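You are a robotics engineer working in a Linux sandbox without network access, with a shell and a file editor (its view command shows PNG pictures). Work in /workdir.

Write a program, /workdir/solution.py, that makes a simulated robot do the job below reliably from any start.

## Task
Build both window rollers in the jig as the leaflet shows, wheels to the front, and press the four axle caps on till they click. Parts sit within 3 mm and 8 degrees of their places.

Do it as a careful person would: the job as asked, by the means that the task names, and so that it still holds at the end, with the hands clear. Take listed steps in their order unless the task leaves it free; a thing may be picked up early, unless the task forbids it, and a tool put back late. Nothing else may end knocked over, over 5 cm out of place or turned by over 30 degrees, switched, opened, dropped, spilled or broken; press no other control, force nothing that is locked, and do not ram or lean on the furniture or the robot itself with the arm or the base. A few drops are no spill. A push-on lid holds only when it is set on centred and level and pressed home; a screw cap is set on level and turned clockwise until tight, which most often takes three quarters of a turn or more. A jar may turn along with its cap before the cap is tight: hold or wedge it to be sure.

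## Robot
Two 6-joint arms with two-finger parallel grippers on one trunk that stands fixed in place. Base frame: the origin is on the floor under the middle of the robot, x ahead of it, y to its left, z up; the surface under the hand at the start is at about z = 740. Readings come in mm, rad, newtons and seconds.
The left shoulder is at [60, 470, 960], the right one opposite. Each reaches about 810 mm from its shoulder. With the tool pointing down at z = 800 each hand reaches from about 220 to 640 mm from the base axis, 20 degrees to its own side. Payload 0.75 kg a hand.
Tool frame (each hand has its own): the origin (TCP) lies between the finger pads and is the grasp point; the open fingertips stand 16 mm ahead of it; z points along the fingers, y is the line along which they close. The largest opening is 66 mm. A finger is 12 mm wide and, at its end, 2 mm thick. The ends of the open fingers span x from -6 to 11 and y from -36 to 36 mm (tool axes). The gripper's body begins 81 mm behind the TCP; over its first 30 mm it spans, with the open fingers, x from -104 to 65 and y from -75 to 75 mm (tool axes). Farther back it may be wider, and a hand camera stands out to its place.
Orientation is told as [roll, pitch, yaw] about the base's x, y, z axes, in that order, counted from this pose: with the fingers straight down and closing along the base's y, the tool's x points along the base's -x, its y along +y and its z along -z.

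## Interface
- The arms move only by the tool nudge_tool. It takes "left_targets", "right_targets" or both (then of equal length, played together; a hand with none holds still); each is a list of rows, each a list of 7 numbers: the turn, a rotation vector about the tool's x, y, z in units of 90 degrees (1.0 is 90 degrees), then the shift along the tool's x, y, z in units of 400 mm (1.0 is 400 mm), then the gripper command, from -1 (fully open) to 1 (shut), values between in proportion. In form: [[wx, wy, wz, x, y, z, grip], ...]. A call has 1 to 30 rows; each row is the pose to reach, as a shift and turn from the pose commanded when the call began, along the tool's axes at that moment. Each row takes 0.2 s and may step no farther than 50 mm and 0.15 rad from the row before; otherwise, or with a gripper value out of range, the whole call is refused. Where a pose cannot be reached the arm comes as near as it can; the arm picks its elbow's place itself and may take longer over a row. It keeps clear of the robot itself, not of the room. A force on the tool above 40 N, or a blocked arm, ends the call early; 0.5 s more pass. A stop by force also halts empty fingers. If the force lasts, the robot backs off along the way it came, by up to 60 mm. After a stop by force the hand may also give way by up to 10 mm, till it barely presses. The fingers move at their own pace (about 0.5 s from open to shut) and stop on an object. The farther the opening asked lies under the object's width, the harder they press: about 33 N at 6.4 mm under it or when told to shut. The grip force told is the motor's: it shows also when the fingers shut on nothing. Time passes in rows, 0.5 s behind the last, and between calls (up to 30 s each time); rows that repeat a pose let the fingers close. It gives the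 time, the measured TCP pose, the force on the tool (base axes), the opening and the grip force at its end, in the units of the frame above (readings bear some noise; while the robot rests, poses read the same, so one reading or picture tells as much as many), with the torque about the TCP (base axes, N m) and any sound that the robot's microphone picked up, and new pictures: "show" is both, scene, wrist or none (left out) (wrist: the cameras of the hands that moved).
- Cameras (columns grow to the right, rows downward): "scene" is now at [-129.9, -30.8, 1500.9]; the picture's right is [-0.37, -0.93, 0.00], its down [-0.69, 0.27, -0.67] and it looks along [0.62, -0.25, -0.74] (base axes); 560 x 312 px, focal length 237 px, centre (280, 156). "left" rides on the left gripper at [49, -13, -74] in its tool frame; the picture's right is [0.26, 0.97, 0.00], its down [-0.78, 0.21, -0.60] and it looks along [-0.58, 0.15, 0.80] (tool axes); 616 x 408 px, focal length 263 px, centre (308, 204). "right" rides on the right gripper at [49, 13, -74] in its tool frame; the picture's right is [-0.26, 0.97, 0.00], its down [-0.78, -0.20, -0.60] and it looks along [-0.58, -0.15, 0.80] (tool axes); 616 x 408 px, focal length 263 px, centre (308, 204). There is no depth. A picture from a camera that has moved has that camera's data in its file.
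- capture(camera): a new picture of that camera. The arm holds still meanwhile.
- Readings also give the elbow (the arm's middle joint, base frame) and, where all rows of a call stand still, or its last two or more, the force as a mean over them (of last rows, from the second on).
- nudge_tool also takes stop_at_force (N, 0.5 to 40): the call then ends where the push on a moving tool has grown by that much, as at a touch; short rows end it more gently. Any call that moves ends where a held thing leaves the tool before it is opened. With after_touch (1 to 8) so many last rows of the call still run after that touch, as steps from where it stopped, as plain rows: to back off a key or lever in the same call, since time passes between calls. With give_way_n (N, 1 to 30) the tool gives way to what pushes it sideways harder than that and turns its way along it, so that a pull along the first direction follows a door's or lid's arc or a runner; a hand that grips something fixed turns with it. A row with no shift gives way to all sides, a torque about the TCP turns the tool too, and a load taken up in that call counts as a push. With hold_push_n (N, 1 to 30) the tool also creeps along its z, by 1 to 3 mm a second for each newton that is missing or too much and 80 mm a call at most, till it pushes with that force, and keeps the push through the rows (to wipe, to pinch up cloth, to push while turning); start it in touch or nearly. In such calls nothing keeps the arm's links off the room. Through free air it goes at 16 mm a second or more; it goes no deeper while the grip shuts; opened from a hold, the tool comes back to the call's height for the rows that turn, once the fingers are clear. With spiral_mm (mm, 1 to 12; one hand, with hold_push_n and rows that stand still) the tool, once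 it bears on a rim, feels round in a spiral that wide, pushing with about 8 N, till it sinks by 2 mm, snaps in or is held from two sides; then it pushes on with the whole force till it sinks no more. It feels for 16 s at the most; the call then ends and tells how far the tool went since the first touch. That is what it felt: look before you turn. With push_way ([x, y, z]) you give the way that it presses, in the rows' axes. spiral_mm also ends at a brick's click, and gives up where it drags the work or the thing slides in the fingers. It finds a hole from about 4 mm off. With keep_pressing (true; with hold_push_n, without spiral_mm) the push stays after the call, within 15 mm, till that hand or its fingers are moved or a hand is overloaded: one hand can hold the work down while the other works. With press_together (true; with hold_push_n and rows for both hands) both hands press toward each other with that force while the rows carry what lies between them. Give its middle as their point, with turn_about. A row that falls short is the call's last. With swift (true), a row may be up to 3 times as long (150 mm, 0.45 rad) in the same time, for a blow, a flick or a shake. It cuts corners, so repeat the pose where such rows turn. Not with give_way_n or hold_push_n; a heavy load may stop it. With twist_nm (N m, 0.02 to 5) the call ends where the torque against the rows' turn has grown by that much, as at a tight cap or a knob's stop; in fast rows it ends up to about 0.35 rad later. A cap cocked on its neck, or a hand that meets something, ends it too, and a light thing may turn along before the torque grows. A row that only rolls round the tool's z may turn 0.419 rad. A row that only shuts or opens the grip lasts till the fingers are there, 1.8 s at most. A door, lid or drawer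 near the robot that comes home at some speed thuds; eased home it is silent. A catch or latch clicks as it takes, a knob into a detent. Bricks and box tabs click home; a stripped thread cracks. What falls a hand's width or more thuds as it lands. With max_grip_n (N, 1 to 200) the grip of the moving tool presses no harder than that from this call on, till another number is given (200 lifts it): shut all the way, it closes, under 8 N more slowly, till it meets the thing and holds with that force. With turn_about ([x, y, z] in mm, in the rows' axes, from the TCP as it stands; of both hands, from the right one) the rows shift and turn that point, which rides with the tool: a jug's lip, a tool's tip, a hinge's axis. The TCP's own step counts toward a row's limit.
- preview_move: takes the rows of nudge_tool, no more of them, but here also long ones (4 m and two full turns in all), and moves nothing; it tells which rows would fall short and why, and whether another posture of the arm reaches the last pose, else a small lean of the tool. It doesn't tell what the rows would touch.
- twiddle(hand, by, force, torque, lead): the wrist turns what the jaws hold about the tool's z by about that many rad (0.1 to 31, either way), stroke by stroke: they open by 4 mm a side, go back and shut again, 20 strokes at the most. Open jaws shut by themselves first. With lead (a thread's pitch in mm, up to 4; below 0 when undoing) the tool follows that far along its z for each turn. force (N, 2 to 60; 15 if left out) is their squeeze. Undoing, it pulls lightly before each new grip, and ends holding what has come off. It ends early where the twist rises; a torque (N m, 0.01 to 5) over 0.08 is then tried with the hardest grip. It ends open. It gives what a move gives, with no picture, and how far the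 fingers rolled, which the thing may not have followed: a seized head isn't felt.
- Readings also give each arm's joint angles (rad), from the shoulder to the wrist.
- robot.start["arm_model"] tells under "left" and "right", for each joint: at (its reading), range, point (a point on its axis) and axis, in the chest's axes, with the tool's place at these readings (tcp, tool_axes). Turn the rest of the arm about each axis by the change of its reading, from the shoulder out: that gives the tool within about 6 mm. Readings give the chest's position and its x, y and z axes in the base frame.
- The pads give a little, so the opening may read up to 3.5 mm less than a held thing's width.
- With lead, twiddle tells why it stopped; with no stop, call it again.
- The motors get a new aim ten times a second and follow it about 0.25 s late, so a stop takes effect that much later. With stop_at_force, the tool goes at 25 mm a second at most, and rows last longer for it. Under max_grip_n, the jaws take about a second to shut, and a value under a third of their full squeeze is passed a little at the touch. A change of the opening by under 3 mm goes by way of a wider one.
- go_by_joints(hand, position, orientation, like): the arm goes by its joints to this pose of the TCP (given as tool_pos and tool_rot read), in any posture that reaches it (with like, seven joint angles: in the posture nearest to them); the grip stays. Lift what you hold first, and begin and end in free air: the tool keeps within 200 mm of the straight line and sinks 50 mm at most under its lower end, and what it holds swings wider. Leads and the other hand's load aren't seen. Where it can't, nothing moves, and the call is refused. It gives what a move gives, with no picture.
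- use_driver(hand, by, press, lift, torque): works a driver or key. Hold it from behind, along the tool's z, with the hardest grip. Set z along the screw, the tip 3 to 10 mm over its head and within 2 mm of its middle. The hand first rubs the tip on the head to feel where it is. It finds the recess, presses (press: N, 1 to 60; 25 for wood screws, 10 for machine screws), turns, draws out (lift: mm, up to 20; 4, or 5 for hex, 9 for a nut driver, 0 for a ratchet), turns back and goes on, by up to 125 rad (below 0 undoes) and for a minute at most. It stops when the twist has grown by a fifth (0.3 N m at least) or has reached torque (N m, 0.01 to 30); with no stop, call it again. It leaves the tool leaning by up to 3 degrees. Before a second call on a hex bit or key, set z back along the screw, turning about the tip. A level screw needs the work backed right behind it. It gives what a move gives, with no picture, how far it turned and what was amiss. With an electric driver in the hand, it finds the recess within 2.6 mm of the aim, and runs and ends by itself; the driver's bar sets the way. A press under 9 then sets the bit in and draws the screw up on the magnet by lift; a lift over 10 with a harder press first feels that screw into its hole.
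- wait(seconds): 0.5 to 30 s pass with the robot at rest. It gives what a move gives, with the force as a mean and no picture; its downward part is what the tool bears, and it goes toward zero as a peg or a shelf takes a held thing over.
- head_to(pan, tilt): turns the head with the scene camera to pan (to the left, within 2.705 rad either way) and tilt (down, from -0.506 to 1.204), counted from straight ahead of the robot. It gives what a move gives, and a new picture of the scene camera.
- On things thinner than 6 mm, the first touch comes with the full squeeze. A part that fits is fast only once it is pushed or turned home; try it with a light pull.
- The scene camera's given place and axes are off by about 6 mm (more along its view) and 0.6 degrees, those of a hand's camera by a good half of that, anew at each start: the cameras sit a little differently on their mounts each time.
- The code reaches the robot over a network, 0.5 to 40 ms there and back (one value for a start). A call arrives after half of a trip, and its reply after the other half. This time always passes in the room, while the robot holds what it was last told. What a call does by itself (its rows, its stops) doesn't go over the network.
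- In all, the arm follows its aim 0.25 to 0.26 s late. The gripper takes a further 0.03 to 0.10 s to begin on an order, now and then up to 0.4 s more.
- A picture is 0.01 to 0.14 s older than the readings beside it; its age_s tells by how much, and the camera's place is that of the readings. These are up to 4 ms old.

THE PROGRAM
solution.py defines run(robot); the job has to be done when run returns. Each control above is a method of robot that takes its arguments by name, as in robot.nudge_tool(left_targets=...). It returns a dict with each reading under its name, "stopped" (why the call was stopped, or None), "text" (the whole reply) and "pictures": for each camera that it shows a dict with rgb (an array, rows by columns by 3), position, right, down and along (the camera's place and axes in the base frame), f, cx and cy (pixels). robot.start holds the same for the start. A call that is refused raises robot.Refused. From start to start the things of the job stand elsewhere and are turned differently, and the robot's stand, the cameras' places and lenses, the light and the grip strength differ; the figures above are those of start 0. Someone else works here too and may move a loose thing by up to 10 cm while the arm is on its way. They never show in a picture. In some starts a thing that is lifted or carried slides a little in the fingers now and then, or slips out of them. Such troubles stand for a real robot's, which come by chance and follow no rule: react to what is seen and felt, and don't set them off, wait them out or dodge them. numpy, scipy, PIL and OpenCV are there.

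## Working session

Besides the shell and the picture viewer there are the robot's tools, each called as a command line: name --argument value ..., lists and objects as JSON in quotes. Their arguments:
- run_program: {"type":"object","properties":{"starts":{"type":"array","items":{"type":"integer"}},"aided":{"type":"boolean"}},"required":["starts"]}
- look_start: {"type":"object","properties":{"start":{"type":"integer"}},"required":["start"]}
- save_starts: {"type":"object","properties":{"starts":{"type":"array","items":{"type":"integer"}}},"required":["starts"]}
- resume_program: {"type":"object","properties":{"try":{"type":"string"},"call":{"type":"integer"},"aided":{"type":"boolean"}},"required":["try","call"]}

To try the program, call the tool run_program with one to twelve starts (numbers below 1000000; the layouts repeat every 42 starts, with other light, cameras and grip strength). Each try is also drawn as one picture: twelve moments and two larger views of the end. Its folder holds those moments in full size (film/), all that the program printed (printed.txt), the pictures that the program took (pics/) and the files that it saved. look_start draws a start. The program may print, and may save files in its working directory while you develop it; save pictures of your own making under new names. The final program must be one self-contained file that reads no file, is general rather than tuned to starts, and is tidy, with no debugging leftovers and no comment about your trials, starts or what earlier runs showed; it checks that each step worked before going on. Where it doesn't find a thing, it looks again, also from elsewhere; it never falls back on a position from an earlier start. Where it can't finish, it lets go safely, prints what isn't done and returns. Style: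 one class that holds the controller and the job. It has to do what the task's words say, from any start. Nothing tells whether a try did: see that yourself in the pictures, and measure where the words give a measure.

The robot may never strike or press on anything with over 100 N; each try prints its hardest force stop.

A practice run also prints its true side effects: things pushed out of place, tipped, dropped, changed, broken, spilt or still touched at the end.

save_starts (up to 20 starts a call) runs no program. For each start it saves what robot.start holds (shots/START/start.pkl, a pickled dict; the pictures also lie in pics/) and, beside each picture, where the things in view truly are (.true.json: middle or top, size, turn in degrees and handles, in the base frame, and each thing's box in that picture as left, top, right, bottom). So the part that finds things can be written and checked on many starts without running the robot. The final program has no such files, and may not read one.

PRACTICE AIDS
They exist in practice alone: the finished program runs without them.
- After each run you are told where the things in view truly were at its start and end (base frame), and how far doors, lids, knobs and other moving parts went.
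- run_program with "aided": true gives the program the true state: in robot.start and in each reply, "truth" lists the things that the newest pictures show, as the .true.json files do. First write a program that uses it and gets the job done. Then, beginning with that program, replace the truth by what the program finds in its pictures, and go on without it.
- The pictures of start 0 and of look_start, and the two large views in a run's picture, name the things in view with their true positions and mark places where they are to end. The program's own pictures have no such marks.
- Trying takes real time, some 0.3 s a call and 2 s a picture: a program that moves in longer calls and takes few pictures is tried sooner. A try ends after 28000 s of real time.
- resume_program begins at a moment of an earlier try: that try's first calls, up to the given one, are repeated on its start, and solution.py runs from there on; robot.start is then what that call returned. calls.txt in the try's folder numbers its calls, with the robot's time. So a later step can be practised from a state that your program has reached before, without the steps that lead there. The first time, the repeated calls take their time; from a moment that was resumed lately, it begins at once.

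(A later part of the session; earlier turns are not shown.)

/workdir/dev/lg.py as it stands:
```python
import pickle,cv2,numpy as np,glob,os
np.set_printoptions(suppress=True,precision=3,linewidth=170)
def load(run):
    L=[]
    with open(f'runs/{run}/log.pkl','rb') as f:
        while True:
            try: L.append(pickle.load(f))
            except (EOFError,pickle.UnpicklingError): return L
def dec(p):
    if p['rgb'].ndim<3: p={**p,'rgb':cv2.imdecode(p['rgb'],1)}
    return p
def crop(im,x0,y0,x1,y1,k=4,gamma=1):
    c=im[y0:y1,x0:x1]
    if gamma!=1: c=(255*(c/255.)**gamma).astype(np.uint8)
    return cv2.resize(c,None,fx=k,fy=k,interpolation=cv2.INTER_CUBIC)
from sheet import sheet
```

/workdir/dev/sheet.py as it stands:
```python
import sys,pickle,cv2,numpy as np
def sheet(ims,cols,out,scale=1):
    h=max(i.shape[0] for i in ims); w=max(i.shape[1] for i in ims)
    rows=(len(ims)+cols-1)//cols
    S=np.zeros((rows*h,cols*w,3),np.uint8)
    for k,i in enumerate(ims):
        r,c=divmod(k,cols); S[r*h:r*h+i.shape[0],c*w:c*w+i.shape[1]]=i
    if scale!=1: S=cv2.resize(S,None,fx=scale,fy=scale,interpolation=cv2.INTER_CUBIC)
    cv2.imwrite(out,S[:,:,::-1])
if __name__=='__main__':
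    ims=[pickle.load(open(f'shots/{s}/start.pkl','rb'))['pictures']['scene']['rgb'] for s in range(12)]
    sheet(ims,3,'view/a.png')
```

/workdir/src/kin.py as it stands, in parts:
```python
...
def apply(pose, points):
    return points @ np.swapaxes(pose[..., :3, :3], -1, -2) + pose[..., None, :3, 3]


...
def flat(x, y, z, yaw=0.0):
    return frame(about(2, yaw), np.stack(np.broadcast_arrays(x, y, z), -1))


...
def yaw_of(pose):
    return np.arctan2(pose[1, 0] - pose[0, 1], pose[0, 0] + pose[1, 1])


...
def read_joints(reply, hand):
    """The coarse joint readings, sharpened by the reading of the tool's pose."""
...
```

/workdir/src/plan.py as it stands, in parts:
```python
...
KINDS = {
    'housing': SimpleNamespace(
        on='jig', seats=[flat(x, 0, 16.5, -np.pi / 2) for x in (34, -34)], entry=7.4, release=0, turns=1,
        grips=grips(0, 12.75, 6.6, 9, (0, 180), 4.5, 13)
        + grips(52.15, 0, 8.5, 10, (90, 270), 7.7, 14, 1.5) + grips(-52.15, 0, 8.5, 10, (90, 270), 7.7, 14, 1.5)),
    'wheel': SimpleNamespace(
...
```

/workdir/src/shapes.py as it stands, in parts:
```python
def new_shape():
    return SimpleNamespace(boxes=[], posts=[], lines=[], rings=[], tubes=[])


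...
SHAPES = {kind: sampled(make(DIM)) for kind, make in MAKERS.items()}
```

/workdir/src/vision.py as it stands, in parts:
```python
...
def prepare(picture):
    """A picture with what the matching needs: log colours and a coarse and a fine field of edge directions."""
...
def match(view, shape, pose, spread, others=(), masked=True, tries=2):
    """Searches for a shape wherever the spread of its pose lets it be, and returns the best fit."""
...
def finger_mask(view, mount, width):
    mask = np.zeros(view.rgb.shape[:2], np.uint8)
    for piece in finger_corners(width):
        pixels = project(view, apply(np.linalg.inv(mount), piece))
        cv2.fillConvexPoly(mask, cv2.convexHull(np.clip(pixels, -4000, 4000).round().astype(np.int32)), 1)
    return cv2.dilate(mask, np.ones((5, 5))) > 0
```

View /workdir/view/v.png

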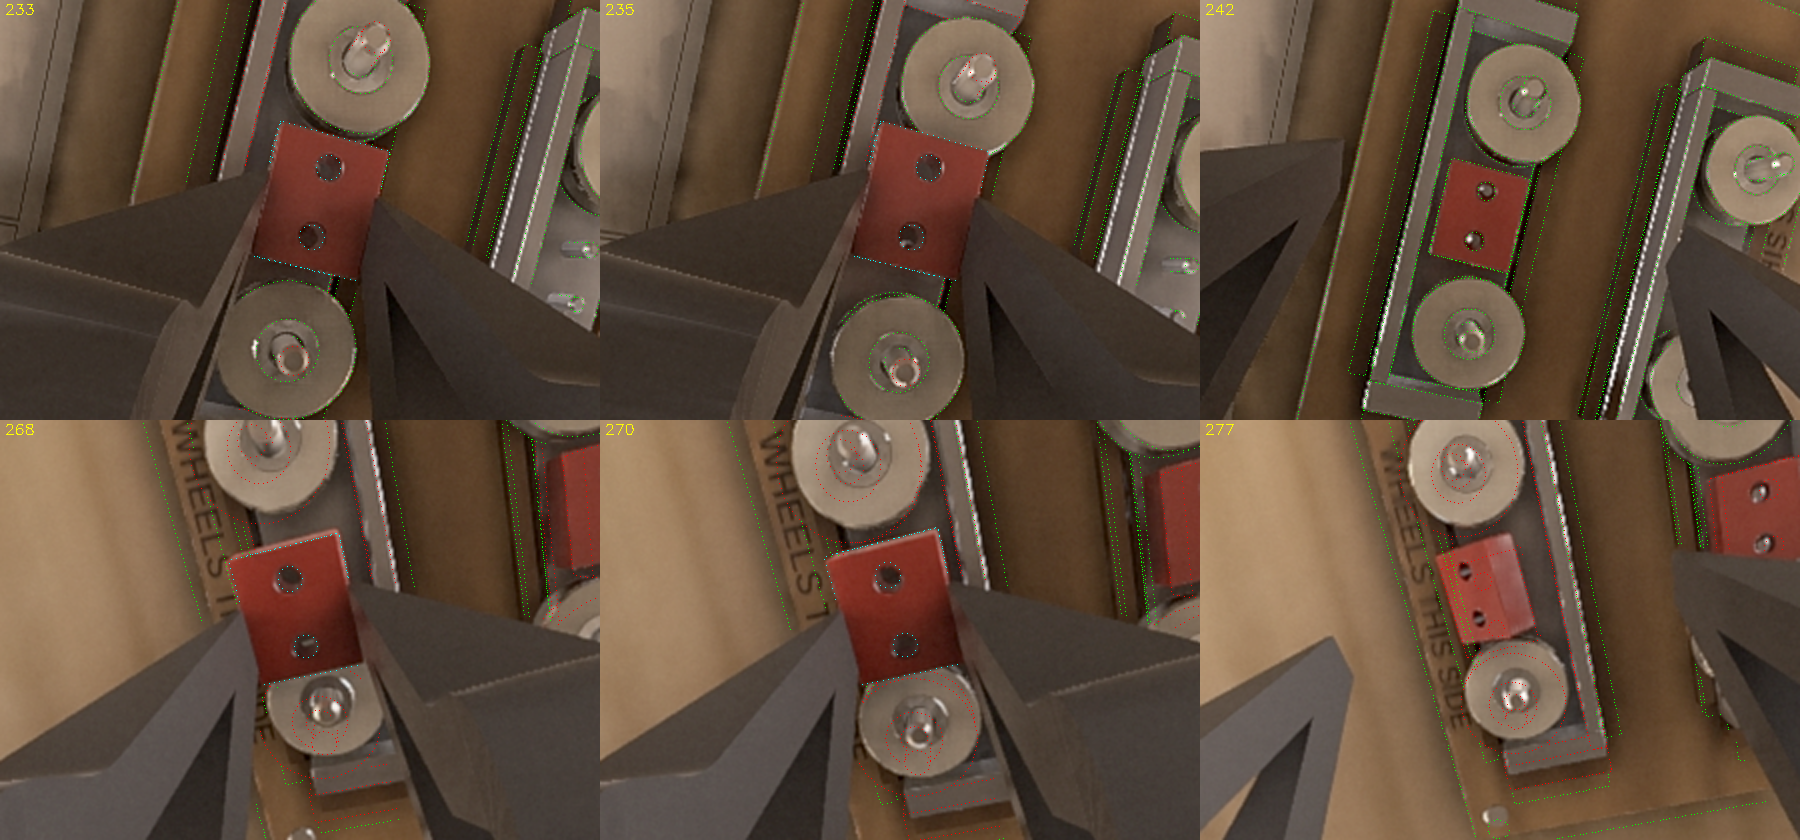

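```bash
cd /workdir && grep -l "DIM" dev/*.py; cat dev/t6.py | cut -c1-260; python3 - <<'E'
import pickle
A=pickle.load(open('/workdir/dev/all.pkl','rb')); print(A[11][0]); print(A[11][1][:3])
E
python3 - <<'E'
import json,glob
seen={}
for f in glob.glob('/workdir/shots/*/pics/*.true.json')+glob.glob('/workdir/shots/*/*.true.json'):
    d=json.load(open(f)); d=d if isinstance(d,list) else d.get('things',d)
    for t in d:
        if t['name'] not in seen: seen[t['name']]=t
for k in ('roller housing','gold cover plate','red spacer','nylon wheel','black axle cap'): print(seen.get(k))
E
```

```text
from ba import *
L=load('006_start6')
O=[]
def add(v,org,k,off,items):
    for e,(x,y) in items: O.append((v,e,np.array([org[0]+(x-off[0])/k,org[1]+(y-off[1])/k])))
def J(x,y,z): return f'jig({x},{y},{z})'
def raw(v,d): add(v,(0,0),1,(0,0),[(N[n],uv) for n,uv in d.items()])
N=dict(sBL=J('sx','sy','sh'),sBR=J('sx','-sy','sh'),sFL=J('-sx','sy','sh'),sFR=J('-sx','-sy','sh'),cBL=J('jx','jy',0),cBR=J('jx','-jy',0),cFL=J('-jx','jy',0),cFR=J('-jx','-jy',0),
 sp='(368,-44,750)',w1='(309,-6,749.5)',w2='(426,128,749.5)',w3='(336,188,749.5)',w4='(344,104,749.5)',c1='(361,-143,752)',c2='(363,-221,752)',c3='(448,-178,752)',c4='(463,-237,752)')
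raw(3,dict(sBL=(233,141),sBR=(409,96.5),sFL=(261.5,269),sFR=(438.5,238),cBL=(223.5,132),cBR=(419,84.5),cFL=(255,279.5),sp=(348,320.5),w1=(319.5,390)))
raw(4,dict(sBL=(188.7,118.5),sBR=(440.5,50.7),sFL=(226,299),cBL=(175.7,108.7),cBR=(452.5,33),sp=(348.5,373.5)))
raw(5,dict(sBL=(188.5,122),sBR=(487.5,98.5),sFR=(491.5,341),cBL=(176.5,108),cBR=(504.5,79.5),cFR=(508,359)))
raw(6,dict(sBL=(126,81),sBR=(438.5,115.5),sFR=(386.5,300),cBL=(109,57.5),cBR=(459,97.5),cFR=(393.5,309.5),sp=(256,339.5),c1=(379.5,357),c2=(480,367.5)))
raw(7,dict(sBL=(58.5,222),sFL=(215,362),sFR=(421,190),cBL=(42,221),cFL=(219,374),sp=(365.5,356.5),c3=(473,85)))
raw(8,dict(sFL=(234,243.5),w2=(51.5,195.5),sp=(335.5,362.5)))
raw(9,dict(sBR=(56.5,26),sFR=(99,227),c3=(171,175),c4=(267,125),c2=(277,309)))
raw(12,dict(sFR=(187.5,95.5),sp=(76.5,245),c3=(274.5,30),c2=(404,184),cFR=(207,106)))
raw(14,dict(sFL=(169.5,102),sFR=(483,15.5),sp=(319,189),w1=(271,312),w2=(17,152),cFL=(162,120)))
add(7,(170,0),3.5,(0,0),[(J('B+ro','-rl','rB'),(157,152)),(J('B+rt','-rl','rB'),(181,183)),(J('B+el','-eo','eh'),(261,90)),(J('B+el','-et','eh'),(226,133)),(J('B-el','-eo','eh'),(432,287)),(J('B-el','-et','eh'),(394,324)),(J('B-el','-eo',0),(439,295)),(J('B-el
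 (J('B-rt','-rl','rF'),(366,382)),(J('B-ro','-rl','rF'),(394,411)),(J('F+ro','-rl','rB'),(520,549)),(J('F+rt','-rl','rB'),(545,578)),(J('F+el','-eo','eh'),(635,512)),(J('F+el','-et','eh'),(599,548)),(J('F-el','-eo','eh'),(787,685)),(J('F-el','-et','eh'),(747,7
add(9,(0,20),3.5,(910,0),[(J('B+ro','-rl','rB'),(953,72)),(J('B+rt','-rl','rB'),(958,101)),(J('B+ri','-rl',0),(975,121)),(J('B+el','-eo','eh'),(1005,72)),(J('B+el','-eo',0),(1063,99)),(J('B-el','-et','eh'),(1013,272)),(J('B-el','-eo','eh'),(1047,261)),(J('B-el
 (J('B-rt','-rl','rF'),(1003,303)),(J('B-ro','-rl','rF'),(1009,333)),(J('B-ro','-rl',0),(1034,337)),(J('F+ro','-rl','rB'),(1041,484)),(J('F+rt','-rl','rB'),(1046,511)),(J('F+el','-eo','eh'),(1100,501)),(J('F+el','-eo',0),(1150,505)),(J('F-el','-eo','eh'),(1136
add(12,(40,0),3.5,(1400,0),[(J('F+ro','-rl','rB'),(1662,54)),(J('F+rt','-rl','rB'),(1669,84)),(J('F+ri','-rl',0),(1691,110)),(J('F+el','-eo','eh'),(1745,51)),(J('F+el','-et','eh'),(1701,66)),(J('F+el','-eo',0),(1786,85)),(J('F-el','-eo','eh'),(1790,269)),(J('F
add(4,(160,20),3,(0,0),[(J('B+ro','rl','rB'),(197,271)),(J('B+ro','-rl','rB'),(704,139)),(J('B+rt','rl','rB'),(203,292)),(J('B+rt','-rl','rB'),(707,163)),(J('B+ri','rl',0),(207,306)),(J('B+ri','-rl',0),(707,177)),(J('B+el','-eo','eh'),(799,142)),(J('B-el','-eo
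 (J('F+ro','rl','rB'),(266,607)),(J('F+rt','rl','rB'),(272,628)),(J('F+ro','-rl','rB'),(777,502)),(J('F-ri','rl',0),(305,779)),(J('F-ri','-rl',0),(815,695)),(J('F-ro','rl','rF'),(308,813)),(J('F-ro','-rl','rF'),(822,727)),(J('F+el','et','eh'),(229,644)),(J('F-
add(8,(220,0),3,(990,0),[(J('B+rt','rl','rB'),(1337,31)),(J('B+ri','rl',0),(1337,57)),(J('B-el','eo','eh'),(1185,250)),(J('B-el','et','eh'),(1240,258)),(J('B-el','eo',0),(1190,262)),(J('B-el','ei',0),(1242,271)),(J('B-rt','rl','rF'),(1283,292)),(J('B-ro','rl',
# left camera, housing
def H(x,y,z): return f'hou({x},{y},{z})'
def H2(x,y,z): return f'hou2({x},{y},{z})'
raw(19,dict(w2=(327,279),w3=(198,377),w4=(317,389),sBL=(535,168)))
raw(20,dict(w2=(336.5,306),sBL=(582,175),sFL=(495.5,352)))
raw(21,dict(w2=(324,270),w3=(208,324),w4=(311,339),w1=(401,379),sBL=(609,182)))
raw(22,dict(w2=(381,274),w3=(282,383),w4=(398,365)))
raw(23,dict(w2=(217,223),w4=(149,344),sp=(221,361),sFL=(260,329),sBL=(402,318)))
add(22,(200,90),3.5,(0,0),[(H(56,-15,'hh'),(36,78)),(H('hi',-15,'hh'),(101,80)),(H(-56,-15,'hh'),(886,109)),(H('-hi',-15,'hh'),(835,107)),(H('-hi',15,'hh'),(797,316)),(H(-56,15,'hh'),(841,317)),(H(56,15,'hh'),(57,315)),(H('ax','ay','ah'),(240,164)),(H('-ax','a
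add(21,(190,70),3.5,(945,0),[(H(56,-15,'hh'),(989,41)),(H('hi',-15,'hh'),(1057,67)),(H(-56,-15,'hh'),(1799,356)),(H('-hi',-15,'hh'),(1753,338)),(H('ax','ay','ah'),(1168,215)),(H('-ax','ay','ah'),(1633,385)),(H('-ax','ay','hf'),(1603,315)),(H('ax','ay','hf'),(1
add(23,(260,0),3.5,(0,490),[(H(56,15,'hh'),(72,634)),(H(56,-15,'hh'),(326,592)),(H('hi',-15,'hh'),(329,668)),(H('hi',15,'hh'),(85,712)),(H('hi','hw','hh'),(118,708)),(H('ax','ay','ah'),(280,852)),(H2(-56,15,'hh'),(556,885)),(H2(-56,-15,'hh'),(771,903)),(H2('-h
add(23,(0,0),1,(0,0),[(H(-56,15,'hh'),(316,243)),(H(-56,-15,'hh'),(362,242)),(H('-ax','ay','ah'),(350,220))])
add(20,(0,0),1,(0,0),[(H(56,-15,'hh'),(225,77.5)),(H(-56,-15,'hh'),(437.5,169)),(H('ax','ay','ah'),(273,118)),(H('-ax','ay','ah'),(400,167)),(H('px','py','ph'),(317,147)),(H('-px','py','ph'),(342,156.5)),(H2(-56,15,'hh'),(323,51))])
add(19,(0,0),1,(0,0),[(H(56,-15,'hh'),(237,90.5)),(H(-56,-15,'hh'),(410,162.5)),(H('ax','ay','ah'),(275,122)),(H('-ax','ay','ah'),(379,161)),(H2(-56,15,'hh'),(316,66)),(H2(-56,-15,'hh'),(347,21))])
add(4,(0,0),1,(0,0),[(H(-56,-15,'hh'),(104,189.5)),(H(-56,15,'hh'),(108,229))][:0])
D=dict(cx=486.3,cy=-54.7,yaw=0,jh=16,jx=67,jy=84,sx=58.5,sy=76,sh=1,B=32,F=-30,ri=15.8,rt=17.3,ro=21,rB=6,rF=4,rl=46,ei=57,et=58.5,eo=65,eh=10,el=15,hh=13,hi=48,hw=12,hf=2,ax=30,ay=-5,ah=26,px=6,py=-2,ph=9,ha=np.radians(90),hb=np.radians(76),hx=501,hy=162,gx=5
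K=list(D); V=sorted({o[0] for o in O}); C=[compile(o[1],'','eval') for o in O]
CAM={i:(np.array([pic(L,i)[k] for k in('right','down','along')]).T,pic(L,i)['position']) for i in V}
def res(x):
    d=dict(zip(K,x))
    def pl(cx,cy,a,z0): return lambda X,Y,Z:(cx+np.cos(a)*X-np.sin(a)*Y,cy+np.sin(a)*X+np.cos(a)*Y,z0+Z)
    d.update(jig=pl(d['cx'],d['cy'],d['yaw'],740+d['jh']),hou=pl(d['hx'],d['hy'],d['ha'],740),hou2=pl(d['gx'],d['gy'],d['hb'],740))
    cam={i:(rv(e[3:])@CAM[i][0],CAM[i][1]+e[:3]) for i,e in zip(V,x[len(K):].reshape(-1,6))}
    r=[proj(*cam[o[0]],np.array([eval(c,{},d)],float))[0]+.5-o[2] for o,c in zip(O,C)]
    return np.r_[np.ravel(r),x[len(K):].reshape(-1,6)[:,:3].ravel()*.03,(d['hx']-501)*2,(d['hy']-162)*2,(d['gx']-572)*2,(d['gy']-231)*2]
s=least_squares(res,np.r_[list(D.values()),np.zeros(6*len(V))],loss='soft_l1',f_scale=.5,x_scale='jac')
print({k:round(float(v),2) for k,v in zip(K,s.x)},np.median(np.abs(s.fun)))
for o,r in zip(O,s.fun[:2*len(O)].reshape(-1,2)):
    if np.abs(r).max()>2: print(o,r.round(1))
c0={}
for i,d in zip(V,s.x[len(K):].reshape(-1,6)):
    h='right' if i<18 else 'left'; tcp=np.array(L[i][2][h+'_tool_pos']); c0[i]=d
    print(i,d[:3].round(1),np.degrees(d[3:]).round(2),'tcp err',(d[:3]+(rv(d[3:])-np.eye(3))@(tcp-CAM[i][1])).round(1))
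pickle.dump(c0,open('dev/c0.pkl','wb'))
(485, -4)
[{'name': 'roller housing', 'centre': [426.0, 167.0, 753.0], 'size': [112.0, 30.0, 26.0], 'yaw': -88.0, 'tilt': 0, 'foot_top_z': [740.0, 766.0], 'box': [519, 86, 616, 137]}, {'name': 'red spacer', 'centre': [342.0, -118.0, 745.0], 'size': [25.0, 21.0, 10.0], 'yaw': 134.0, 'tilt': 0, 'foot_top_z': [740.0, 750.0], 'box': [287, 69, 317, 104]}, {'name': 'gold cover plate', 'centre': [513.0, -198.0, 749.0], 'size': [112.0, 30.0, 18.0], 'yaw': -91.0, 'tilt': 0, 'foot_top_z': [740.0, 758.0], 'box': [234, 208, 315, 236]}]
{'name': 'roller housing', 'centre': [543.0, 232.0, 753.0], 'size': [112.0, 30.0, 26.0], 'yaw': -86.0, 'tilt': 0, 'foot_top_z': [740.0, 766.0], 'box': [185, 150, 212, 162]}
{'name': 'gold cover plate', 'centre': [538.0, -141.0, 749.0], 'size': [112.0, 30.0, 18.0], 'yaw': 80.0, 'tilt': 0, 'foot_top_z': [740.0, 758.0], 'box': [276, 143, 292, 148]}
{'name': 'red spacer', 'centre': [328.0, 383.0, 745.0], 'size': [25.0, 21.0, 10.0], 'yaw': -56.0, 'tilt': 0, 'foot_top_z': [740.0, 750.0], 'box': [151, 201, 160, 209]}
{'name': 'nylon wheel', 'centre': [376.0, 282.0, 745.0], 'size': [30.0, 29.0, 10.0], 'yaw': 119.0, 'tilt': 0, 'foot_top_z': [740.0, 749.0], 'box': [180, 186, 188, 193]}
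{'name': 'black axle cap', 'centre': [371.0, -124.0, 746.0], 'size': [14.0, 14.0, 12.0], 'yaw': 99.0, 'tilt': 0, 'foot_top_z': [740.0, 752.0]}
```

```bash
cd /workdir && cat >> src/shapes.py <<'E'


def joined(placed):
    """One shape made of several that stand upright and square to one another."""
    whole = new_shape()
    for shape, pose in placed:
        whole.boxes += list(np.sort(apply(pose, shape.boxes), 1))
        for name in ('posts', 'tubes'):
            for x, y, radius, low, high in getattr(shape, name):
                x, y, z = apply(pose, np.array([[x, y, 0.0]]))[0]
                getattr(whole, name).append((x, y, radius, low + z, high + z))
    whole.boxes = np.array(whole.boxes)
    whole.points = np.vstack([apply(pose, shape.points) for shape, pose in placed])
    whole.tangents = np.vstack([shape.tangents @ pose[:3, :3].T for shape, pose in placed])
    whole.strands = np.concatenate([shape.strands + 1000 * k for k, (shape, _) in enumerate(placed)])
    whole.radius = np.hypot(*whole.points[:, :2].T).max()
    return whole
E
cat > dev/ba2.py <<'E'
"""stage 1: per-look free camera poses from the static things; cached in dev/looks_RUN.pkl"""
import sys; sys.path.insert(0,'dev')
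from lg import *
for f in ('kin','shapes','vision','find','plan'): exec(open(f'src/{f}.py').read())
KIND={'roller housing':'housing','gold cover plate':'plate','red spacer':'spacer','nylon wheel':'wheel','black axle cap':'cap'}
ALL=pickle.load(open('dev/all.pkl','rb'))
def looks(run,upto=10**9):
    L=load(run); s=int(run.split('start')[1])%42; jig=flat(*ALL[s][0],740.)
    truth=[(KIND[t['name']],flat(*t['centre'][:2],740.,np.radians(t['yaw']))) for t in ALL[s][1] if t['name'] in KIND]
    out=[]
    for i,(name,k,o) in enumerate(L):
        if o.get('pictures'): last=o
        if name!='look' or (i+1<len(L) and L[i+1][0]=='look') or o['n']>upto: continue
        fix=jig@np.linalg.inv(o['things'][0][2]); fix=flat(*fix[:2,3],0,yaw_of(fix))
        things=[('jig',jig,'jig')]; held=None
        for kind,holder,pose,seat in o['things'][1:]:
            if holder: held=(kind,pose); continue
            p=fix@pose
            if seat:
                hs=[jig@h for h in KINDS['housing'].seats]
                c=hs if kind=='housing' else [h@x for h in hs for x in KINDS[kind].seats]
                j=int(np.argmin([np.linalg.norm(x[:2,3]-p[:2,3]) for x in c])); things.append((kind,c[j],f'S{kind}{j}'))
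            else:
                d=[np.linalg.norm(t[:2,3]-p[:2,3])+1e3*(k_!=kind) for k_,t in truth]; j=int(np.argmin(d))
                if d[j]<9: things.append((kind,truth[j][1],f'L{kind}{j}'))
        out.append(SimpleNamespace(n=o['n'],hand=o['hand'],pic=last['pictures'][o['hand']],q=read_joints(last,o['hand']),back=o['back']@np.linalg.inv(fix),mount=o['mount'],width=o['width'],things=things,held=held,force=last[o['hand']+'_contact_force']))
    return out
def mkview(l):
    v=prepare(dec(l.pic)); v.mask=finger_mask(v,l.mount,l.width); return v
if __name__=='__main__':
  for run,upto in [(a.split(':')[0],int(a.split(':')[1])) for a in sys.argv[1:]]:
    out=[]
    for l in looks(run,upto):
        v=mkview(l); near=[t for t in l.things if np.linalg.norm((l.back@t[1])[:3,3])<450]
        if not near: continue
        org=np.linalg.inv(l.back)@np.linalg.inv(l.mount); org=flat(*org[:2,3],750.)
        sh=joined([(SHAPES[k],np.linalg.inv(org)@p) for k,p,_ in near]); sh.boxes=sh.boxes.reshape(-1,2,3)
        sh.boxes=joined([(SHAPES['jig'],flat(0,0,-1e4))]+[(SHAPES[k],np.linalg.inv(org)@p) for k,p,n in near if n[0]!='L']).boxes
        others=[(SHAPES[l.held[0]],np.linalg.inv(l.mount)@l.held[1])] if l.held else []
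        fit=match(v,sh,l.back@org,np.diag([4,4,4,.02,.02,.02])**2,others,tries=3)
        if fit:
            l.back=fit.pose@np.linalg.inv(org); l.score=fit.score; out.append(l)
            print(l.n,l.hand[0],'%.2f'%fit.score,len(fit.edges.own),(fit.twist*[1,1,1,57,57,57]).round(1),end=' | ' if len(out)%2 else '\n')
    pickle.dump(out,open(f'dev/looks_{run}.pkl','wb'))
E
timeout 500 python3 dev/ba2.py 014_start11:420
```

```text
7 l 0.59 2306 [ 0.1 -0.6  0.8 -0.2 -0.   0.2] | 9 l 0.66 1223 [ 0.1 -1.5  2.5  0.4 -2.1 -0.8]
13 l 0.72 1260 [ 0.2 -1.   0.2 -0.1 -0.1  0. ] | 15 l 0.60 1430 [ 0.4 -0.8  0.6 -0.3  0.1 -0. ]
18 r 0.56 1682 [-4.4 -7.8  8.3 -2.3 -1.   0. ] | 20 r 0.53 1728 [ 4.2 -5.2  5.9 -1.3  0.3  1.1]
28 l 0.65 2458 [0.5 0.7 1.7 0.  0.1 0.3] | 30 l 0.64 2313 [ 0.5  1.   1.6 -0.   0.1  0.3]
38 l 0.54 1269 [ 1.   1.   1.2 -0.3 -0.3  0.2] | 62 l 0.62 3083 [-0.4 -0.4  0.2 -0.1 -0.3 -0. ]
66 l 0.66 1589 [ 0.5 -0.8 -0.2 -0.4 -0.2 -0.1] | 68 l 0.65 1264 [ 0.3 -0.7 -0.4  0.5 -0.1  0.1]
78 l 0.60 1122 [ 0.3 -0.8  0.1  0.2  0.1 -0. ] | 80 l 0.52 1059 [ 1.  -1.3 -0.4  0.   0.  -0.1]
82 l 0.63 1024 [ 0.7 -0.8 -0.   0.1  0.  -0. ] | 84 l 0.62 845 [ 1.4 -0.6 -1.3  0.9 -0.2  0. ]
89 l 0.58 1015 [ 1.9  0.2 -2.9  1.6 -0.1  0. ] | 91 l 0.59 1013 [ 1.1 -0.6  1.  -0.6  0.2  0.1]
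93 l 0.57 1024 [ 1.6 -0.4 -0.7  0.6 -0.1  0. ] | 95 l 0.61 1024 [ 1.7 -0.3 -1.   0.7 -0.   0.1]
102 l 0.68 2608 [ 2.  -0.6  1.2 -0.9 -0.1  0. ] | 105 l 0.82 899 [ 0.   1.4  1.1 -0.1  0.2 -0. ]
119 l 0.70 2075 [-0.7 -1.1 -0.5 -0.5 -0.4 -0. ] | 121 l 0.67 2015 [-0.8 -1.2  0.  -0.3 -0.1  0.1]
123 l 0.67 2046 [-0.7 -0.9 -0.1 -0.2 -0.1  0.1] | 130 l 0.71 2541 [-0.8 -1.   0.1 -0.2 -0.1  0.1]
133 l 0.77 922 [-0.5  0.9  0.6 -0.   0.1 -0. ] | 146 l 0.70 1916 [-1.3 -1.1  0.3 -0.5 -0.   0.2]
148 l 0.70 1852 [-1.6 -0.9  0.2 -0.2  0.1  0.2] | 150 l 0.71 1884 [-1.3 -0.9  0.  -0.3  0.1  0.2]
157 l 0.72 2397 [-1.3 -0.9  0.3 -0.4 -0.   0.2] | 173 l 0.76 2202 [ 0.4 -1.3 -0.6 -0.1 -0.1 -0.1]
175 l 0.74 2244 [ 0.6 -1.3 -0.4 -0.3 -0.  -0.1] | 177 l 0.74 2201 [ 0.6 -1.3 -0.7 -0.1 -0.  -0.2]
184 l 0.72 2884 [ 0.7 -1.  -0.8  0.  -0.3 -0. ] | 200 l 0.64 1821 [-0.1 -1.   0.8 -0.7 -0.1  0. ]
202 l 0.66 1817 [-0.3 -1.  -0.  -0.3 -0.3 -0. ] | 204 l 0.65 1710 [-0.3 -1.1  0.4 -0.3 -0.1  0.1]
211 l 0.69 3210 [ 0.1 -0.8  1.  -0.2 -0.   0.2] | 215 l 0.65 1482 [-0.7 -0.8  0.2 -0.4 -0.1  0.1]
229 l 0.67 1728 [-0.1 -0.6  0.5  0.7 -0.5 -0.2] | 231 l 0.70 1960 [ 0.  -0.5  0.7  0.5 -0.1 -0.2]
233 l 0.66 2004 [ 0.  -0.5  0.7  0.3  0.  -0.2] | 235 l 0.68 1908 [ 0.1 -0.5  0.9  0.6  0.  -0.2]
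242 l 0.72 3054 [ 0.1 -0.5  0.2  0.4 -0.1 -0.1] | 253 r 0.67 743 [ 2.1  3.1 -0.4  1.4 -1.5  0.1]
255 r 0.69 575 [ 1.7  2.7 -1.2  1.3 -0.9  0.3] | 266 r 0.72 2446 [ 0.6 -5.9  7.6 -2.  -1.3 -0.3]
268 r 0.70 2191 [ 1.8 -4.1  7.1 -1.9 -1.5  0.3] | 270 r 0.67 2138 [ 1.4 -3.8  6.8 -1.8 -1.4  0.3]
277 r 0.59 3018 [ 1.  -3.6  4.4 -0.6 -1.2  0.7] | 283 r 0.64 1857 [-0.1  3.6  4.1  1.1 -0.1  0.1]
285 r 0.65 1345 [-0.1  4.   3.3  1.2 -0.  -0.1] | 292 r 0.72 597 [-0.3  3.8  2.9  1.4  0.2 -0.1]
296 r 0.67 1548 [ 3.6 -4.8  5.5 -0.8 -0.4  0.1] | 298 r 0.67 1734 [ 4.6 -4.3  5.4 -0.9 -0.4  0.2]
300 r 0.66 1716 [ 5.2 -4.3  6.8 -0.2 -0.3 -0.2] | 302 r 0.68 1849 [ 5.6 -4.2  7.5 -0.2  0.  -0. ]
307 r 0.63 1715 [ 4.8 -4.5  6.4 -0.6 -0.2  0.1] | 309 r 0.65 1733 [ 4.8 -4.9  6.3  0.  -0.4 -0.4]
311 r 0.66 1801 [ 4.8 -5.3  6.4 -0.5 -0.1  0.2] | 316 r 0.67 1801 [ 5.  -5.3  7.  -0.5 -0.1  0.1]
318 r 0.66 1700 [ 4.6 -5.3  5.9 -0.8 -0.5  0.2] | 320 r 0.67 1778 [ 5.2 -5.4  7.  -0.  -0.3 -0.3]
322 r 0.68 1861 [ 5.  -4.9  6.3 -0.2 -0.5 -0.3] | 327 r 0.64 1708 [ 4.6 -4.9  6.2 -0.5 -0.5  0. ]
329 r 0.66 1743 [ 4.7 -5.   6.4 -0.5 -0.3 -0. ] | 331 r 0.66 1827 [ 5.2 -5.1  7.  -0.1 -0.3 -0.3]
346 r 0.56 2575 [ 1.3 -0.4  2.4 -0.8 -0.2  0.5] | 348 r 0.51 1292 [ 0.5 -1.6  4.3 -1.3  0.8  0.9]
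350 r 0.56 2771 [ 0.5 -0.4  1.6 -0.5  0.1  0.3] | 352 r 0.61 1126 [ 1.5 -0.7  2.9 -0.5  0.2  0.4]
366 r 0.59 2039 [ 0.5  0.6  0.8 -0.   0.1  0.3] | 368 r 0.50 1270 [ 1.5 -1.1  0.9 -1.2 -0.3  0.4]
370 r 0.61 2333 [ 0.5  0.1  1.1 -0.2  0.1  0.2] | 372 r 0.57 1395 [ 0.6  0.   1.3 -0.2  0.1  0.2]
394 r 0.47 1314 [-0.  -0.3  1.  -0.2 -0.1  0.1] | 396 r 0.47 1559 [-0.4 -2.2 -0.5 -0.5  0.3 -0.2]
398 r 0.44 1542 [-0.3  0.4 -1.  -0.9  1.   0.3] | 400 r 0.42 1456 [-0.1  1.8  0.7  0.3 -0.1  0.4]
402 r 0.38 1400 [-0.3 -0.9  0.1 -0.1  0.1 -0.1] | 406 r 0.46 1455 [ 0.3 -1.1  3.7 -0.  -0.1 -0.1]
408 r 0.44 1564 [-0.4 -1.   0.   0.1 -0.  -0.1] | 415 r 0.63 2350 [ 0.3 -1.4  3.6 -0.2 -0.  -0. ]
```

```bash
cd /workdir && grep -E "PLAN|MISHAP|SEAT|pressed|TEXT" runs/014_start5/trace.txt | cut -c1-150; echo; grep -E "PLAN|MISHAP|SEAT|pressed|TEXT" runs/014_start15/trace.txt | cut -c1-150
```

```text
  24 PLAN housing left grip 0.2 cost 1.4 [558.2 221.5 740.  -93.7] -> [498.3  -4.1 756.5 -89.9] seat clock 58.5 cpu 19
  50  SEAT housing [-0.59 -0.4  -1.22  0.42  1.61  0.  ] 0.84
  50 PLAN housing left grip 4.2 cost 3.2 [502.7 180.6 739.9 -92.3] -> [566.4  -4.2 756.5 -89.9] seat clock 104.2 cpu 22
  77  SEAT housing [ 0.53 -0.22  0.86  1.6  -0.84  0.  ] 0.80
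  77 PLAN wheel left grip 0.1 cost 0.0 [349.2 232.9 740.1   0. ] -> [491.9  26.1 771.  -89.8] seat clock 153.3 cpu 24
 110  SEAT wheel [-0.2   0.23  2.33 -0.12  0.96  0.  ] 0.93
 110   MISHAP check_seat the wheel does not sit right
 113 PLAN wheel left grip 0.2 cost 0.1 [337.9 171.4 740.1   0. ] -> [492.3 -35.7 771.  -89.7] seat clock 213.8 cpu 26
 141  SEAT wheel [ 0.39 -0.16  2.49 -1.77 -1.49  0.  ] 0.96
 141   MISHAP check_seat the wheel does not sit right
 144 PLAN wheel left grip 0.3 cost 0.1 [423.2 275.9 740.   -0. ] -> [560.8  26.3 770.9 -89.7] seat clock 266.9 cpu 27
 171  SEAT wheel [-0.51  0.27  1.81 -1.95 -1.01 -0.  ] 0.89
 171   MISHAP check_seat the wheel does not sit right
 174 PLAN spacer left grip 0.2 cost 0.1 [441.3 180.4 739.8  63.4] -> [496.5  -5.3 766.4 -89.7] seat clock 319.2 cpu 29
 207  SEAT spacer [ 0.62 -0.16  3.62  0.24  0.58 -0.25] 0.88
 207   MISHAP check_seat the spacer does not sit right
 210 PLAN spacer right grip 0.1 cost 3.1 [ 492.3 -130.8  740.   147.4] -> [ 369.3 -200.5  739.3  120.3] HOP clock 384.8 cpu 32
 234 PLAN spacer right grip 1.4 cost 1.7 [ 370.6 -200.8  740.1  119.9] -> [564.2  -5.7 766.4 -89.7] seat clock 432.1 cpu 34
 272  SEAT spacer [ 0.67 -0.44  2.95 -1.11 -4.58  0.65] 0.82
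 272   MISHAP check_seat the spacer does not sit right
 275 PLAN plate right grip 1.2 cost 0.1 [391.7 -52.6 740.2 136.9] -> [499.7  -6.  770.7 -89.8] seat clock 502.9 cpu 36
 304  SEAT plate [-0.39  0.11  0.73 -0.14 -1.53 -0.24] 0.85
 304 PLAN plate right grip 9.3 cost 3.2 [ 574.3 -192.2  740.1  -69. ] -> [567.3  -5.  770.8 -89.6] seat clock 553.5 cpu 39
 331  SEAT plate [ 0.37  0.42  1.02 -0.52 -1.92 -0.04] 0.85
 331 PLAN cap right grip 0.2 cost 0.0 [ 424.2 -197.3  740.    -0. ] -> [560.4 -36.2 773.1 -89.5] seat clock 604.6 cpu 41
 356    TEXT heard: snap
 358    TEXT stops so far: 1, the hardest at 40 N
 358    TEXT stopped in row 7 (right hand): the force on the tool passed its limit at 40 N (the readings are from after the stop); the commanded pose 
 358    MISHAP glide the right arm was stopped: stopped in row 7 (right hand): the force on the tool passed its limit at 40 N (the readings are from a
 359   TEXT stops so far: 1, the hardest at 40 N
 360    TEXT stops so far: 1, the hardest at 40 N
 361   TEXT stops so far: 1, the hardest at 40 N
 362  TEXT stops so far: 1, the hardest at 40 N
 363    TEXT stops so far: 1, the hardest at 40 N
 364  TEXT stops so far: 1, the hardest at 40 N
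 365    TEXT stops so far: 1, the hardest at 40 N
 366  TEXT stops so far: 1, the hardest at 40 N
 367    TEXT stops so far: 1, the hardest at 40 N
 368  TEXT stops so far: 1, the hardest at 40 N
 369    TEXT stops so far: 1, the hardest at 40 N
 370  TEXT stops so far: 1, the hardest at 40 N
 371    TEXT stops so far: 1, the hardest at 40 N
 372  TEXT stops so far: 1, the hardest at 40 N
 373    TEXT stops so far: 1, the hardest at 40 N
 374  TEXT stops so far: 1, the hardest at 40 N
 375    TEXT stops so far: 1, the hardest at 40 N
 376  TEXT stops so far: 1, the hardest at 40 N
 377     TEXT stops so far: 1, the hardest at 40 N
 378    TEXT stops so far: 1, the hardest at 40 N
 379  TEXT stops so far: 1, the hardest at 40 N
 380    TEXT stops so far: 1, the hardest at 40 N
 381  TEXT stops so far: 1, the hardest at 40 N
 382    TEXT stops so far: 1, the hardest at 40 N
 383  TEXT stops so far: 1, the hardest at 40 N
 384     TEXT stops so far: 1, the hardest at 40 N
 385    TEXT stops so far: 1, the hardest at 40 N
 386  TEXT stops so far: 1, the hardest at 40 N
 387    TEXT stops so far: 1, the hardest at 40 N
 388  TEXT stops so far: 1, the hardest at 40 N
 389    TEXT stops so far: 1, the hardest at 40 N
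 390  TEXT stops so far: 1, the hardest at 40 N
 391    TEXT stops so far: 1, the hardest at 40 N
 392  TEXT stops so far: 1, the hardest at 40 N
 393    TEXT stops so far: 1, the hardest at 40 N
 394  TEXT stops so far: 1, the hardest at 40 N
 395    TEXT stops so far: 1, the hardest at 40 N
 396  TEXT stops so far: 1, the hardest at 40 N
 397     TEXT stops so far: 1, the hardest at 40 N
 398    TEXT stops so far: 1, the hardest at 40 N
 399  TEXT stops so far: 1, the hardest at 40 N
 400    TEXT stops so far: 1, the hardest at 40 N
 401  TEXT stops so far: 1, the hardest at 40 N
 402    TEXT stops so far: 1, the hardest at 40 N
 403  TEXT stops so far: 1, the hardest at 40 N
 403 PLAN cap left grip 0.3 cost 0.2 [ 340.7 -135.1  740.    -0. ] -> [559.9  25.6 773.2 -89.6] seat clock 752.1 cpu 64
 404    TEXT stops so far: 1, the hardest at 40 N
 405    TEXT stops so far: 1, the hardest at 40 N
 406    TEXT stops so far: 1, the hardest at 40 N
 407    TEXT stops so far: 1, the hardest at 40 N
 408   TEXT stops so far: 1, the hardest at 40 N
 409    TEXT stops so far: 1, the hardest at 40 N
 410    TEXT stops so far: 1, the hardest at 40 N
 411    TEXT stops so far: 1, the hardest at 40 N
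 412    TEXT stops so far: 1, the hardest at 40 N
 413   TEXT stops so far: 1, the hardest at 40 N
 414    TEXT stops so far: 1, the hardest at 40 N
 415   TEXT stops so far: 1, the hardest at 40 N
 416    TEXT stops so far: 1, the hardest at 40 N
 417    TEXT stops so far: 1, the hardest at 40 N
 418   TEXT stops so far: 1, the hardest at 40 N
 419     TEXT stops so far: 1, the hardest at 40 N
 420    TEXT stops so far: 1, the hardest at 40 N
 421      TEXT stops so far: 1, the hardest at 40 N
 422    TEXT stops so far: 1, the hardest at 40 N
 423      TEXT stops so far: 1, the hardest at 40 N
 424     TEXT stops so far: 1, the hardest at 40 N
 425    TEXT stops so far: 1, the hardest at 40 N
 426    TEXT heard: snap
 426    TEXT stops so far: 1, the hardest at 40 N
 427    TEXT stops so far: 1, the hardest at 40 N
 428    TEXT stops so far: 1, the hardest at 40 N
 429    TEXT stops so far: 1, the hardest at 40 N
 430    TEXT heard: pop
 430    TEXT stops so far: 2, the hardest at 44 N
 430    TEXT stopped in row 5 (left hand): the force on the tool passed its limit at 44 N (the readings are from after the stop); the commanded pose i
 430    MISHAP glide the left arm was stopped: stopped in row 5 (left hand): the force on the tool passed its limit at 44 N (the readings are from aft
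 431   TEXT stops so far: 2, the hardest at 44 N
 432    TEXT stops so far: 2, the hardest at 44 N
 433   TEXT stops so far: 2, the hardest at 44 N
 434  TEXT stops so far: 2, the hardest at 44 N
 435     TEXT stops so far: 2, the hardest at 44 N
 436    TEXT stops so far: 2, the hardest at 44 N
 437  TEXT stops so far: 2, the hardest at 44 N
 438    TEXT stops so far: 2, the hardest at 44 N
 439  TEXT stops so far: 2, the hardest at 44 N
 440    TEXT stops so far: 2, the hardest at 44 N
 441  TEXT stops so far: 2, the hardest at 44 N
 442    TEXT stops so far: 2, the hardest at 44 N
 443  TEXT stops so far: 2, the hardest at 44 N
 444    TEXT stops so far: 2, the hardest at 44 N
 445  TEXT stops so far: 2, the hardest at 44 N
 446    TEXT stops so far: 2, the hardest at 44 N
 447  TEXT stops so far: 2, the hardest at 44 N
 448    TEXT stops so far: 2, the hardest at 44 N
 449  TEXT stops so far: 2, the hardest at 44 N
 450     TEXT stops so far: 2, the hardest at 44 N
 451    TEXT stops so far: 2, the hardest at 44 N
 452  TEXT stops so far: 2, the hardest at 44 N
 453    TEXT stops so far: 2, the hardest at 44 N
 454  TEXT stops so far: 2, the hardest at 44 N
 455    TEXT stops so far: 2, the hardest at 44 N
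 456  TEXT stops so far: 2, the hardest at 44 N
 457     TEXT stops so far: 2, the hardest at 44 N
 458    TEXT stops so far: 2, the hardest at 44 N
 459  TEXT stops so far: 2, the hardest at 44 N
 460    TEXT stops so far: 2, the hardest at 44 N
 461  TEXT stops so far: 2, the hardest at 44 N
 462    TEXT stops so far: 2, the hardest at 44 N
 463  TEXT stops so far: 2, the hardest at 44 N
 464    TEXT stops so far: 2, the hardest at 44 N
 465  TEXT stops so far: 2, the hardest at 44 N
 466    TEXT stops so far: 2, the hardest at 44 N
 467  TEXT stops so far: 2, the hardest at 44 N
 468    TEXT stops so far: 2, the hardest at 44 N
 469  TEXT stops so far: 2, the hardest at 44 N
 470     TEXT stops so far: 2, the hardest at 44 N
 471    TEXT stops so far: 2, the hardest at 44 N
 472  TEXT stops so far: 2, the hardest at 44 N
 473    TEXT stops so far: 2, the hardest at 44 N
 474  TEXT stops so far: 2, the hardest at 44 N
 475    TEXT stops so far: 2, the hardest at 44 N
 476  TEXT stops so far: 2, the hardest at 44 N
 476 PLAN cap right grip 0.2 cost 0.3 [ 396.4 -260.   739.4    0. ] -> [560.3 -36.6 773.  -89.6] seat clock 907.1 cpu 91
 477     TEXT stops so far: 2, the hardest at 44 N
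 478    TEXT stops so far: 2, the hardest at 44 N
 479    TEXT stops so far: 2, the hardest at 44 N
 480    TEXT stops so far: 2, the hardest at 44 N
 481    TEXT stops so far: 2, the hardest at 44 N
 482   TEXT stops so far: 2, the hardest at 44 N
 483    TEXT stops so far: 2, the hardest at 44 N
 484    TEXT stops so far: 2, the hardest at 44 N
 485    TEXT stops so far: 2, the hardest at 44 N
 486   TEXT stops so far: 2, the hardest at 44 N
 487    TEXT stops so far: 2, the hardest at 44 N
 488   TEXT stops so far: 2, the hardest at 44 N
 489    TEXT stops so far: 2, the hardest at 44 N
 490    TEXT stops so far: 2, the hardest at 44 N
 491    TEXT stops so far: 2, the hardest at 44 N
 492   TEXT stops so far: 2, the hardest at 44 N
 493     TEXT stops so far: 2, the hardest at 44 N
 494    TEXT stops so far: 2, the hardest at 44 N
 495      TEXT stops so far: 2, the hardest at 44 N
 496    TEXT stops so far: 2, the hardest at 44 N
 497      TEXT stops so far: 2, the hardest at 44 N
 498     TEXT stops so far: 2, the hardest at 44 N
 499     TEXT stops so far: 2, the hardest at 44 N
 500    TEXT stops so far: 2, the hardest at 44 N
 501      TEXT stops so far: 2, the hardest at 44 N
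 502    TEXT stops so far: 2, the hardest at 44 N
 503      TEXT stops so far: 2, the hardest at 44 N
 504     TEXT stops so far: 2, the hardest at 44 N
 505     TEXT stops so far: 2, the hardest at 44 N
 506    TEXT stops so far: 2, the hardest at 44 N
 507      TEXT stops so far: 2, the hardest at 44 N
 508    TEXT stops so far: 2, the hardest at 44 N
 509      TEXT stops so far: 2, the hardest at 44 N
 510     TEXT stops so far: 2, the hardest at 44 N
 511     TEXT stops so far: 2, the hardest at 44 N
 512    TEXT stops so far: 2, the hardest at 44 N
 513      TEXT stops so far: 2, the hardest at 44 N
 514    TEXT stops so far: 2, the hardest at 44 N
 515      TEXT stops so far: 2, the hardest at 44 N
 516     TEXT stops so far: 2, the hardest at 44 N
 516  MISHAP place the cap does not go in
 517   TEXT stops so far: 2, the hardest at 44 N
 518    TEXT stops so far: 2, the hardest at 44 N
 519   TEXT stops so far: 2, the hardest at 44 N
 520  TEXT stops so far: 2, the hardest at 44 N
 521   TEXT stops so far: 2, the hardest at 44 N
 522   TEXT stops so far: 2, the hardest at 44 N

  24 PLAN housing left grip 0.1 cost 1.0 [364.8 152.9 740.   -3.2] -> [496.6  44.5 756.5 -89.8] seat clock 60.5 cpu 21
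  29   MISHAP confirm a housing is not where it was seen
  32 PLAN housing left grip 0.1 cost 0.7 [392.7 179.6 740.   -3.3] -> [497.   44.7 756.5 -89.9] seat clock 81.4 cpu 23
  82  MISHAP place the housing does not go in
 127 PLAN housing right grip 1.4 cost 2.4 [ 479.7  -57.8  740.  -179.3] -> [497.3  44.6 756.  -89.8] seat clock 268.1 cpu 53
 138  MISHAP pick the fingers did not get down to the housing
 142 PLAN wheel left grip 0.2 cost 0.3 [412.1 253.5 740.2  -0. ] -> [ 448.9  -51.   754.6 -179.3] seat clock 300.4 cpu 56
 170  SEAT wheel [-0.68 -0.15  2.93  0.92 -1.04  0.  ] 0.90
 170   MISHAP check_seat the wheel does not sit right
 173 PLAN wheel left grip 0.3 cost 0.2 [356.  229.6 740.3   0. ] -> [ 510.2  -49.7  756.3 -179.2] seat clock 366.2 cpu 68
 200  SEAT wheel [ 0.01  0.29 12.04  5.17  0.56  0.01] 0.91
 200   MISHAP check_seat the wheel does not sit right
 203 PLAN spacer left grip 0.1 cost 21.6 [461.3 238.7 739.4  34.8] -> [486.6 299.1 739.2 150. ] HOP clock 427.6 cpu 81
 225 PLAN spacer left grip 1.2 cost 21.6 [487.8 298.9 739.9 -29.4] -> [486.5 268.4 739.2  60. ] HOP clock 475.5 cpu 88
 245 PLAN spacer left grip 1.2 cost 21.5 [488.3 267.5 740.1  59.7] -> [486.5 268.5 739.2  60. ] HOP clock 515.8 cpu 94
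 265 PLAN spacer left grip 1.2 cost 21.5 [488.  266.8 740.   60.1] -> [486.7 268.7 739.2  60. ] HOP clock 551.8 cpu 100
 274  MISHAP pick the fingers did not get down to the spacer
 278 PLAN spacer left grip 1.2 cost 21.5 [488.1 266.8 740.   60.2] -> [486.7 268.7 739.2  60. ] HOP clock 575.6 cpu 103
 298 PLAN plate right grip 1.1 cost 0.4 [ 510.7 -162.1  739.9  -98.6] -> [ 479.5  -58.1  755.8 -179.4] seat clock 611.8 cpu 109
 351  MISHAP place the plate does not go in
 383 PLAN plate right grip 1.1 cost 0.6 [489.8 -59.8 740.  177.3] -> [ 481.7  -55.9  754.8 -179.7] seat clock 814.1 cpu 166
 385   MISHAP confirm a plate is not where it was seen
 388 PLAN plate right grip 1.1 cost 0.1 [ 480.9  -54.8  740.  -179.7] -> [ 481.7  -55.9  754.8 -179.7] seat clock 826.4 cpu 169
 392   MISHAP confirm a plate is not where it was seen
```

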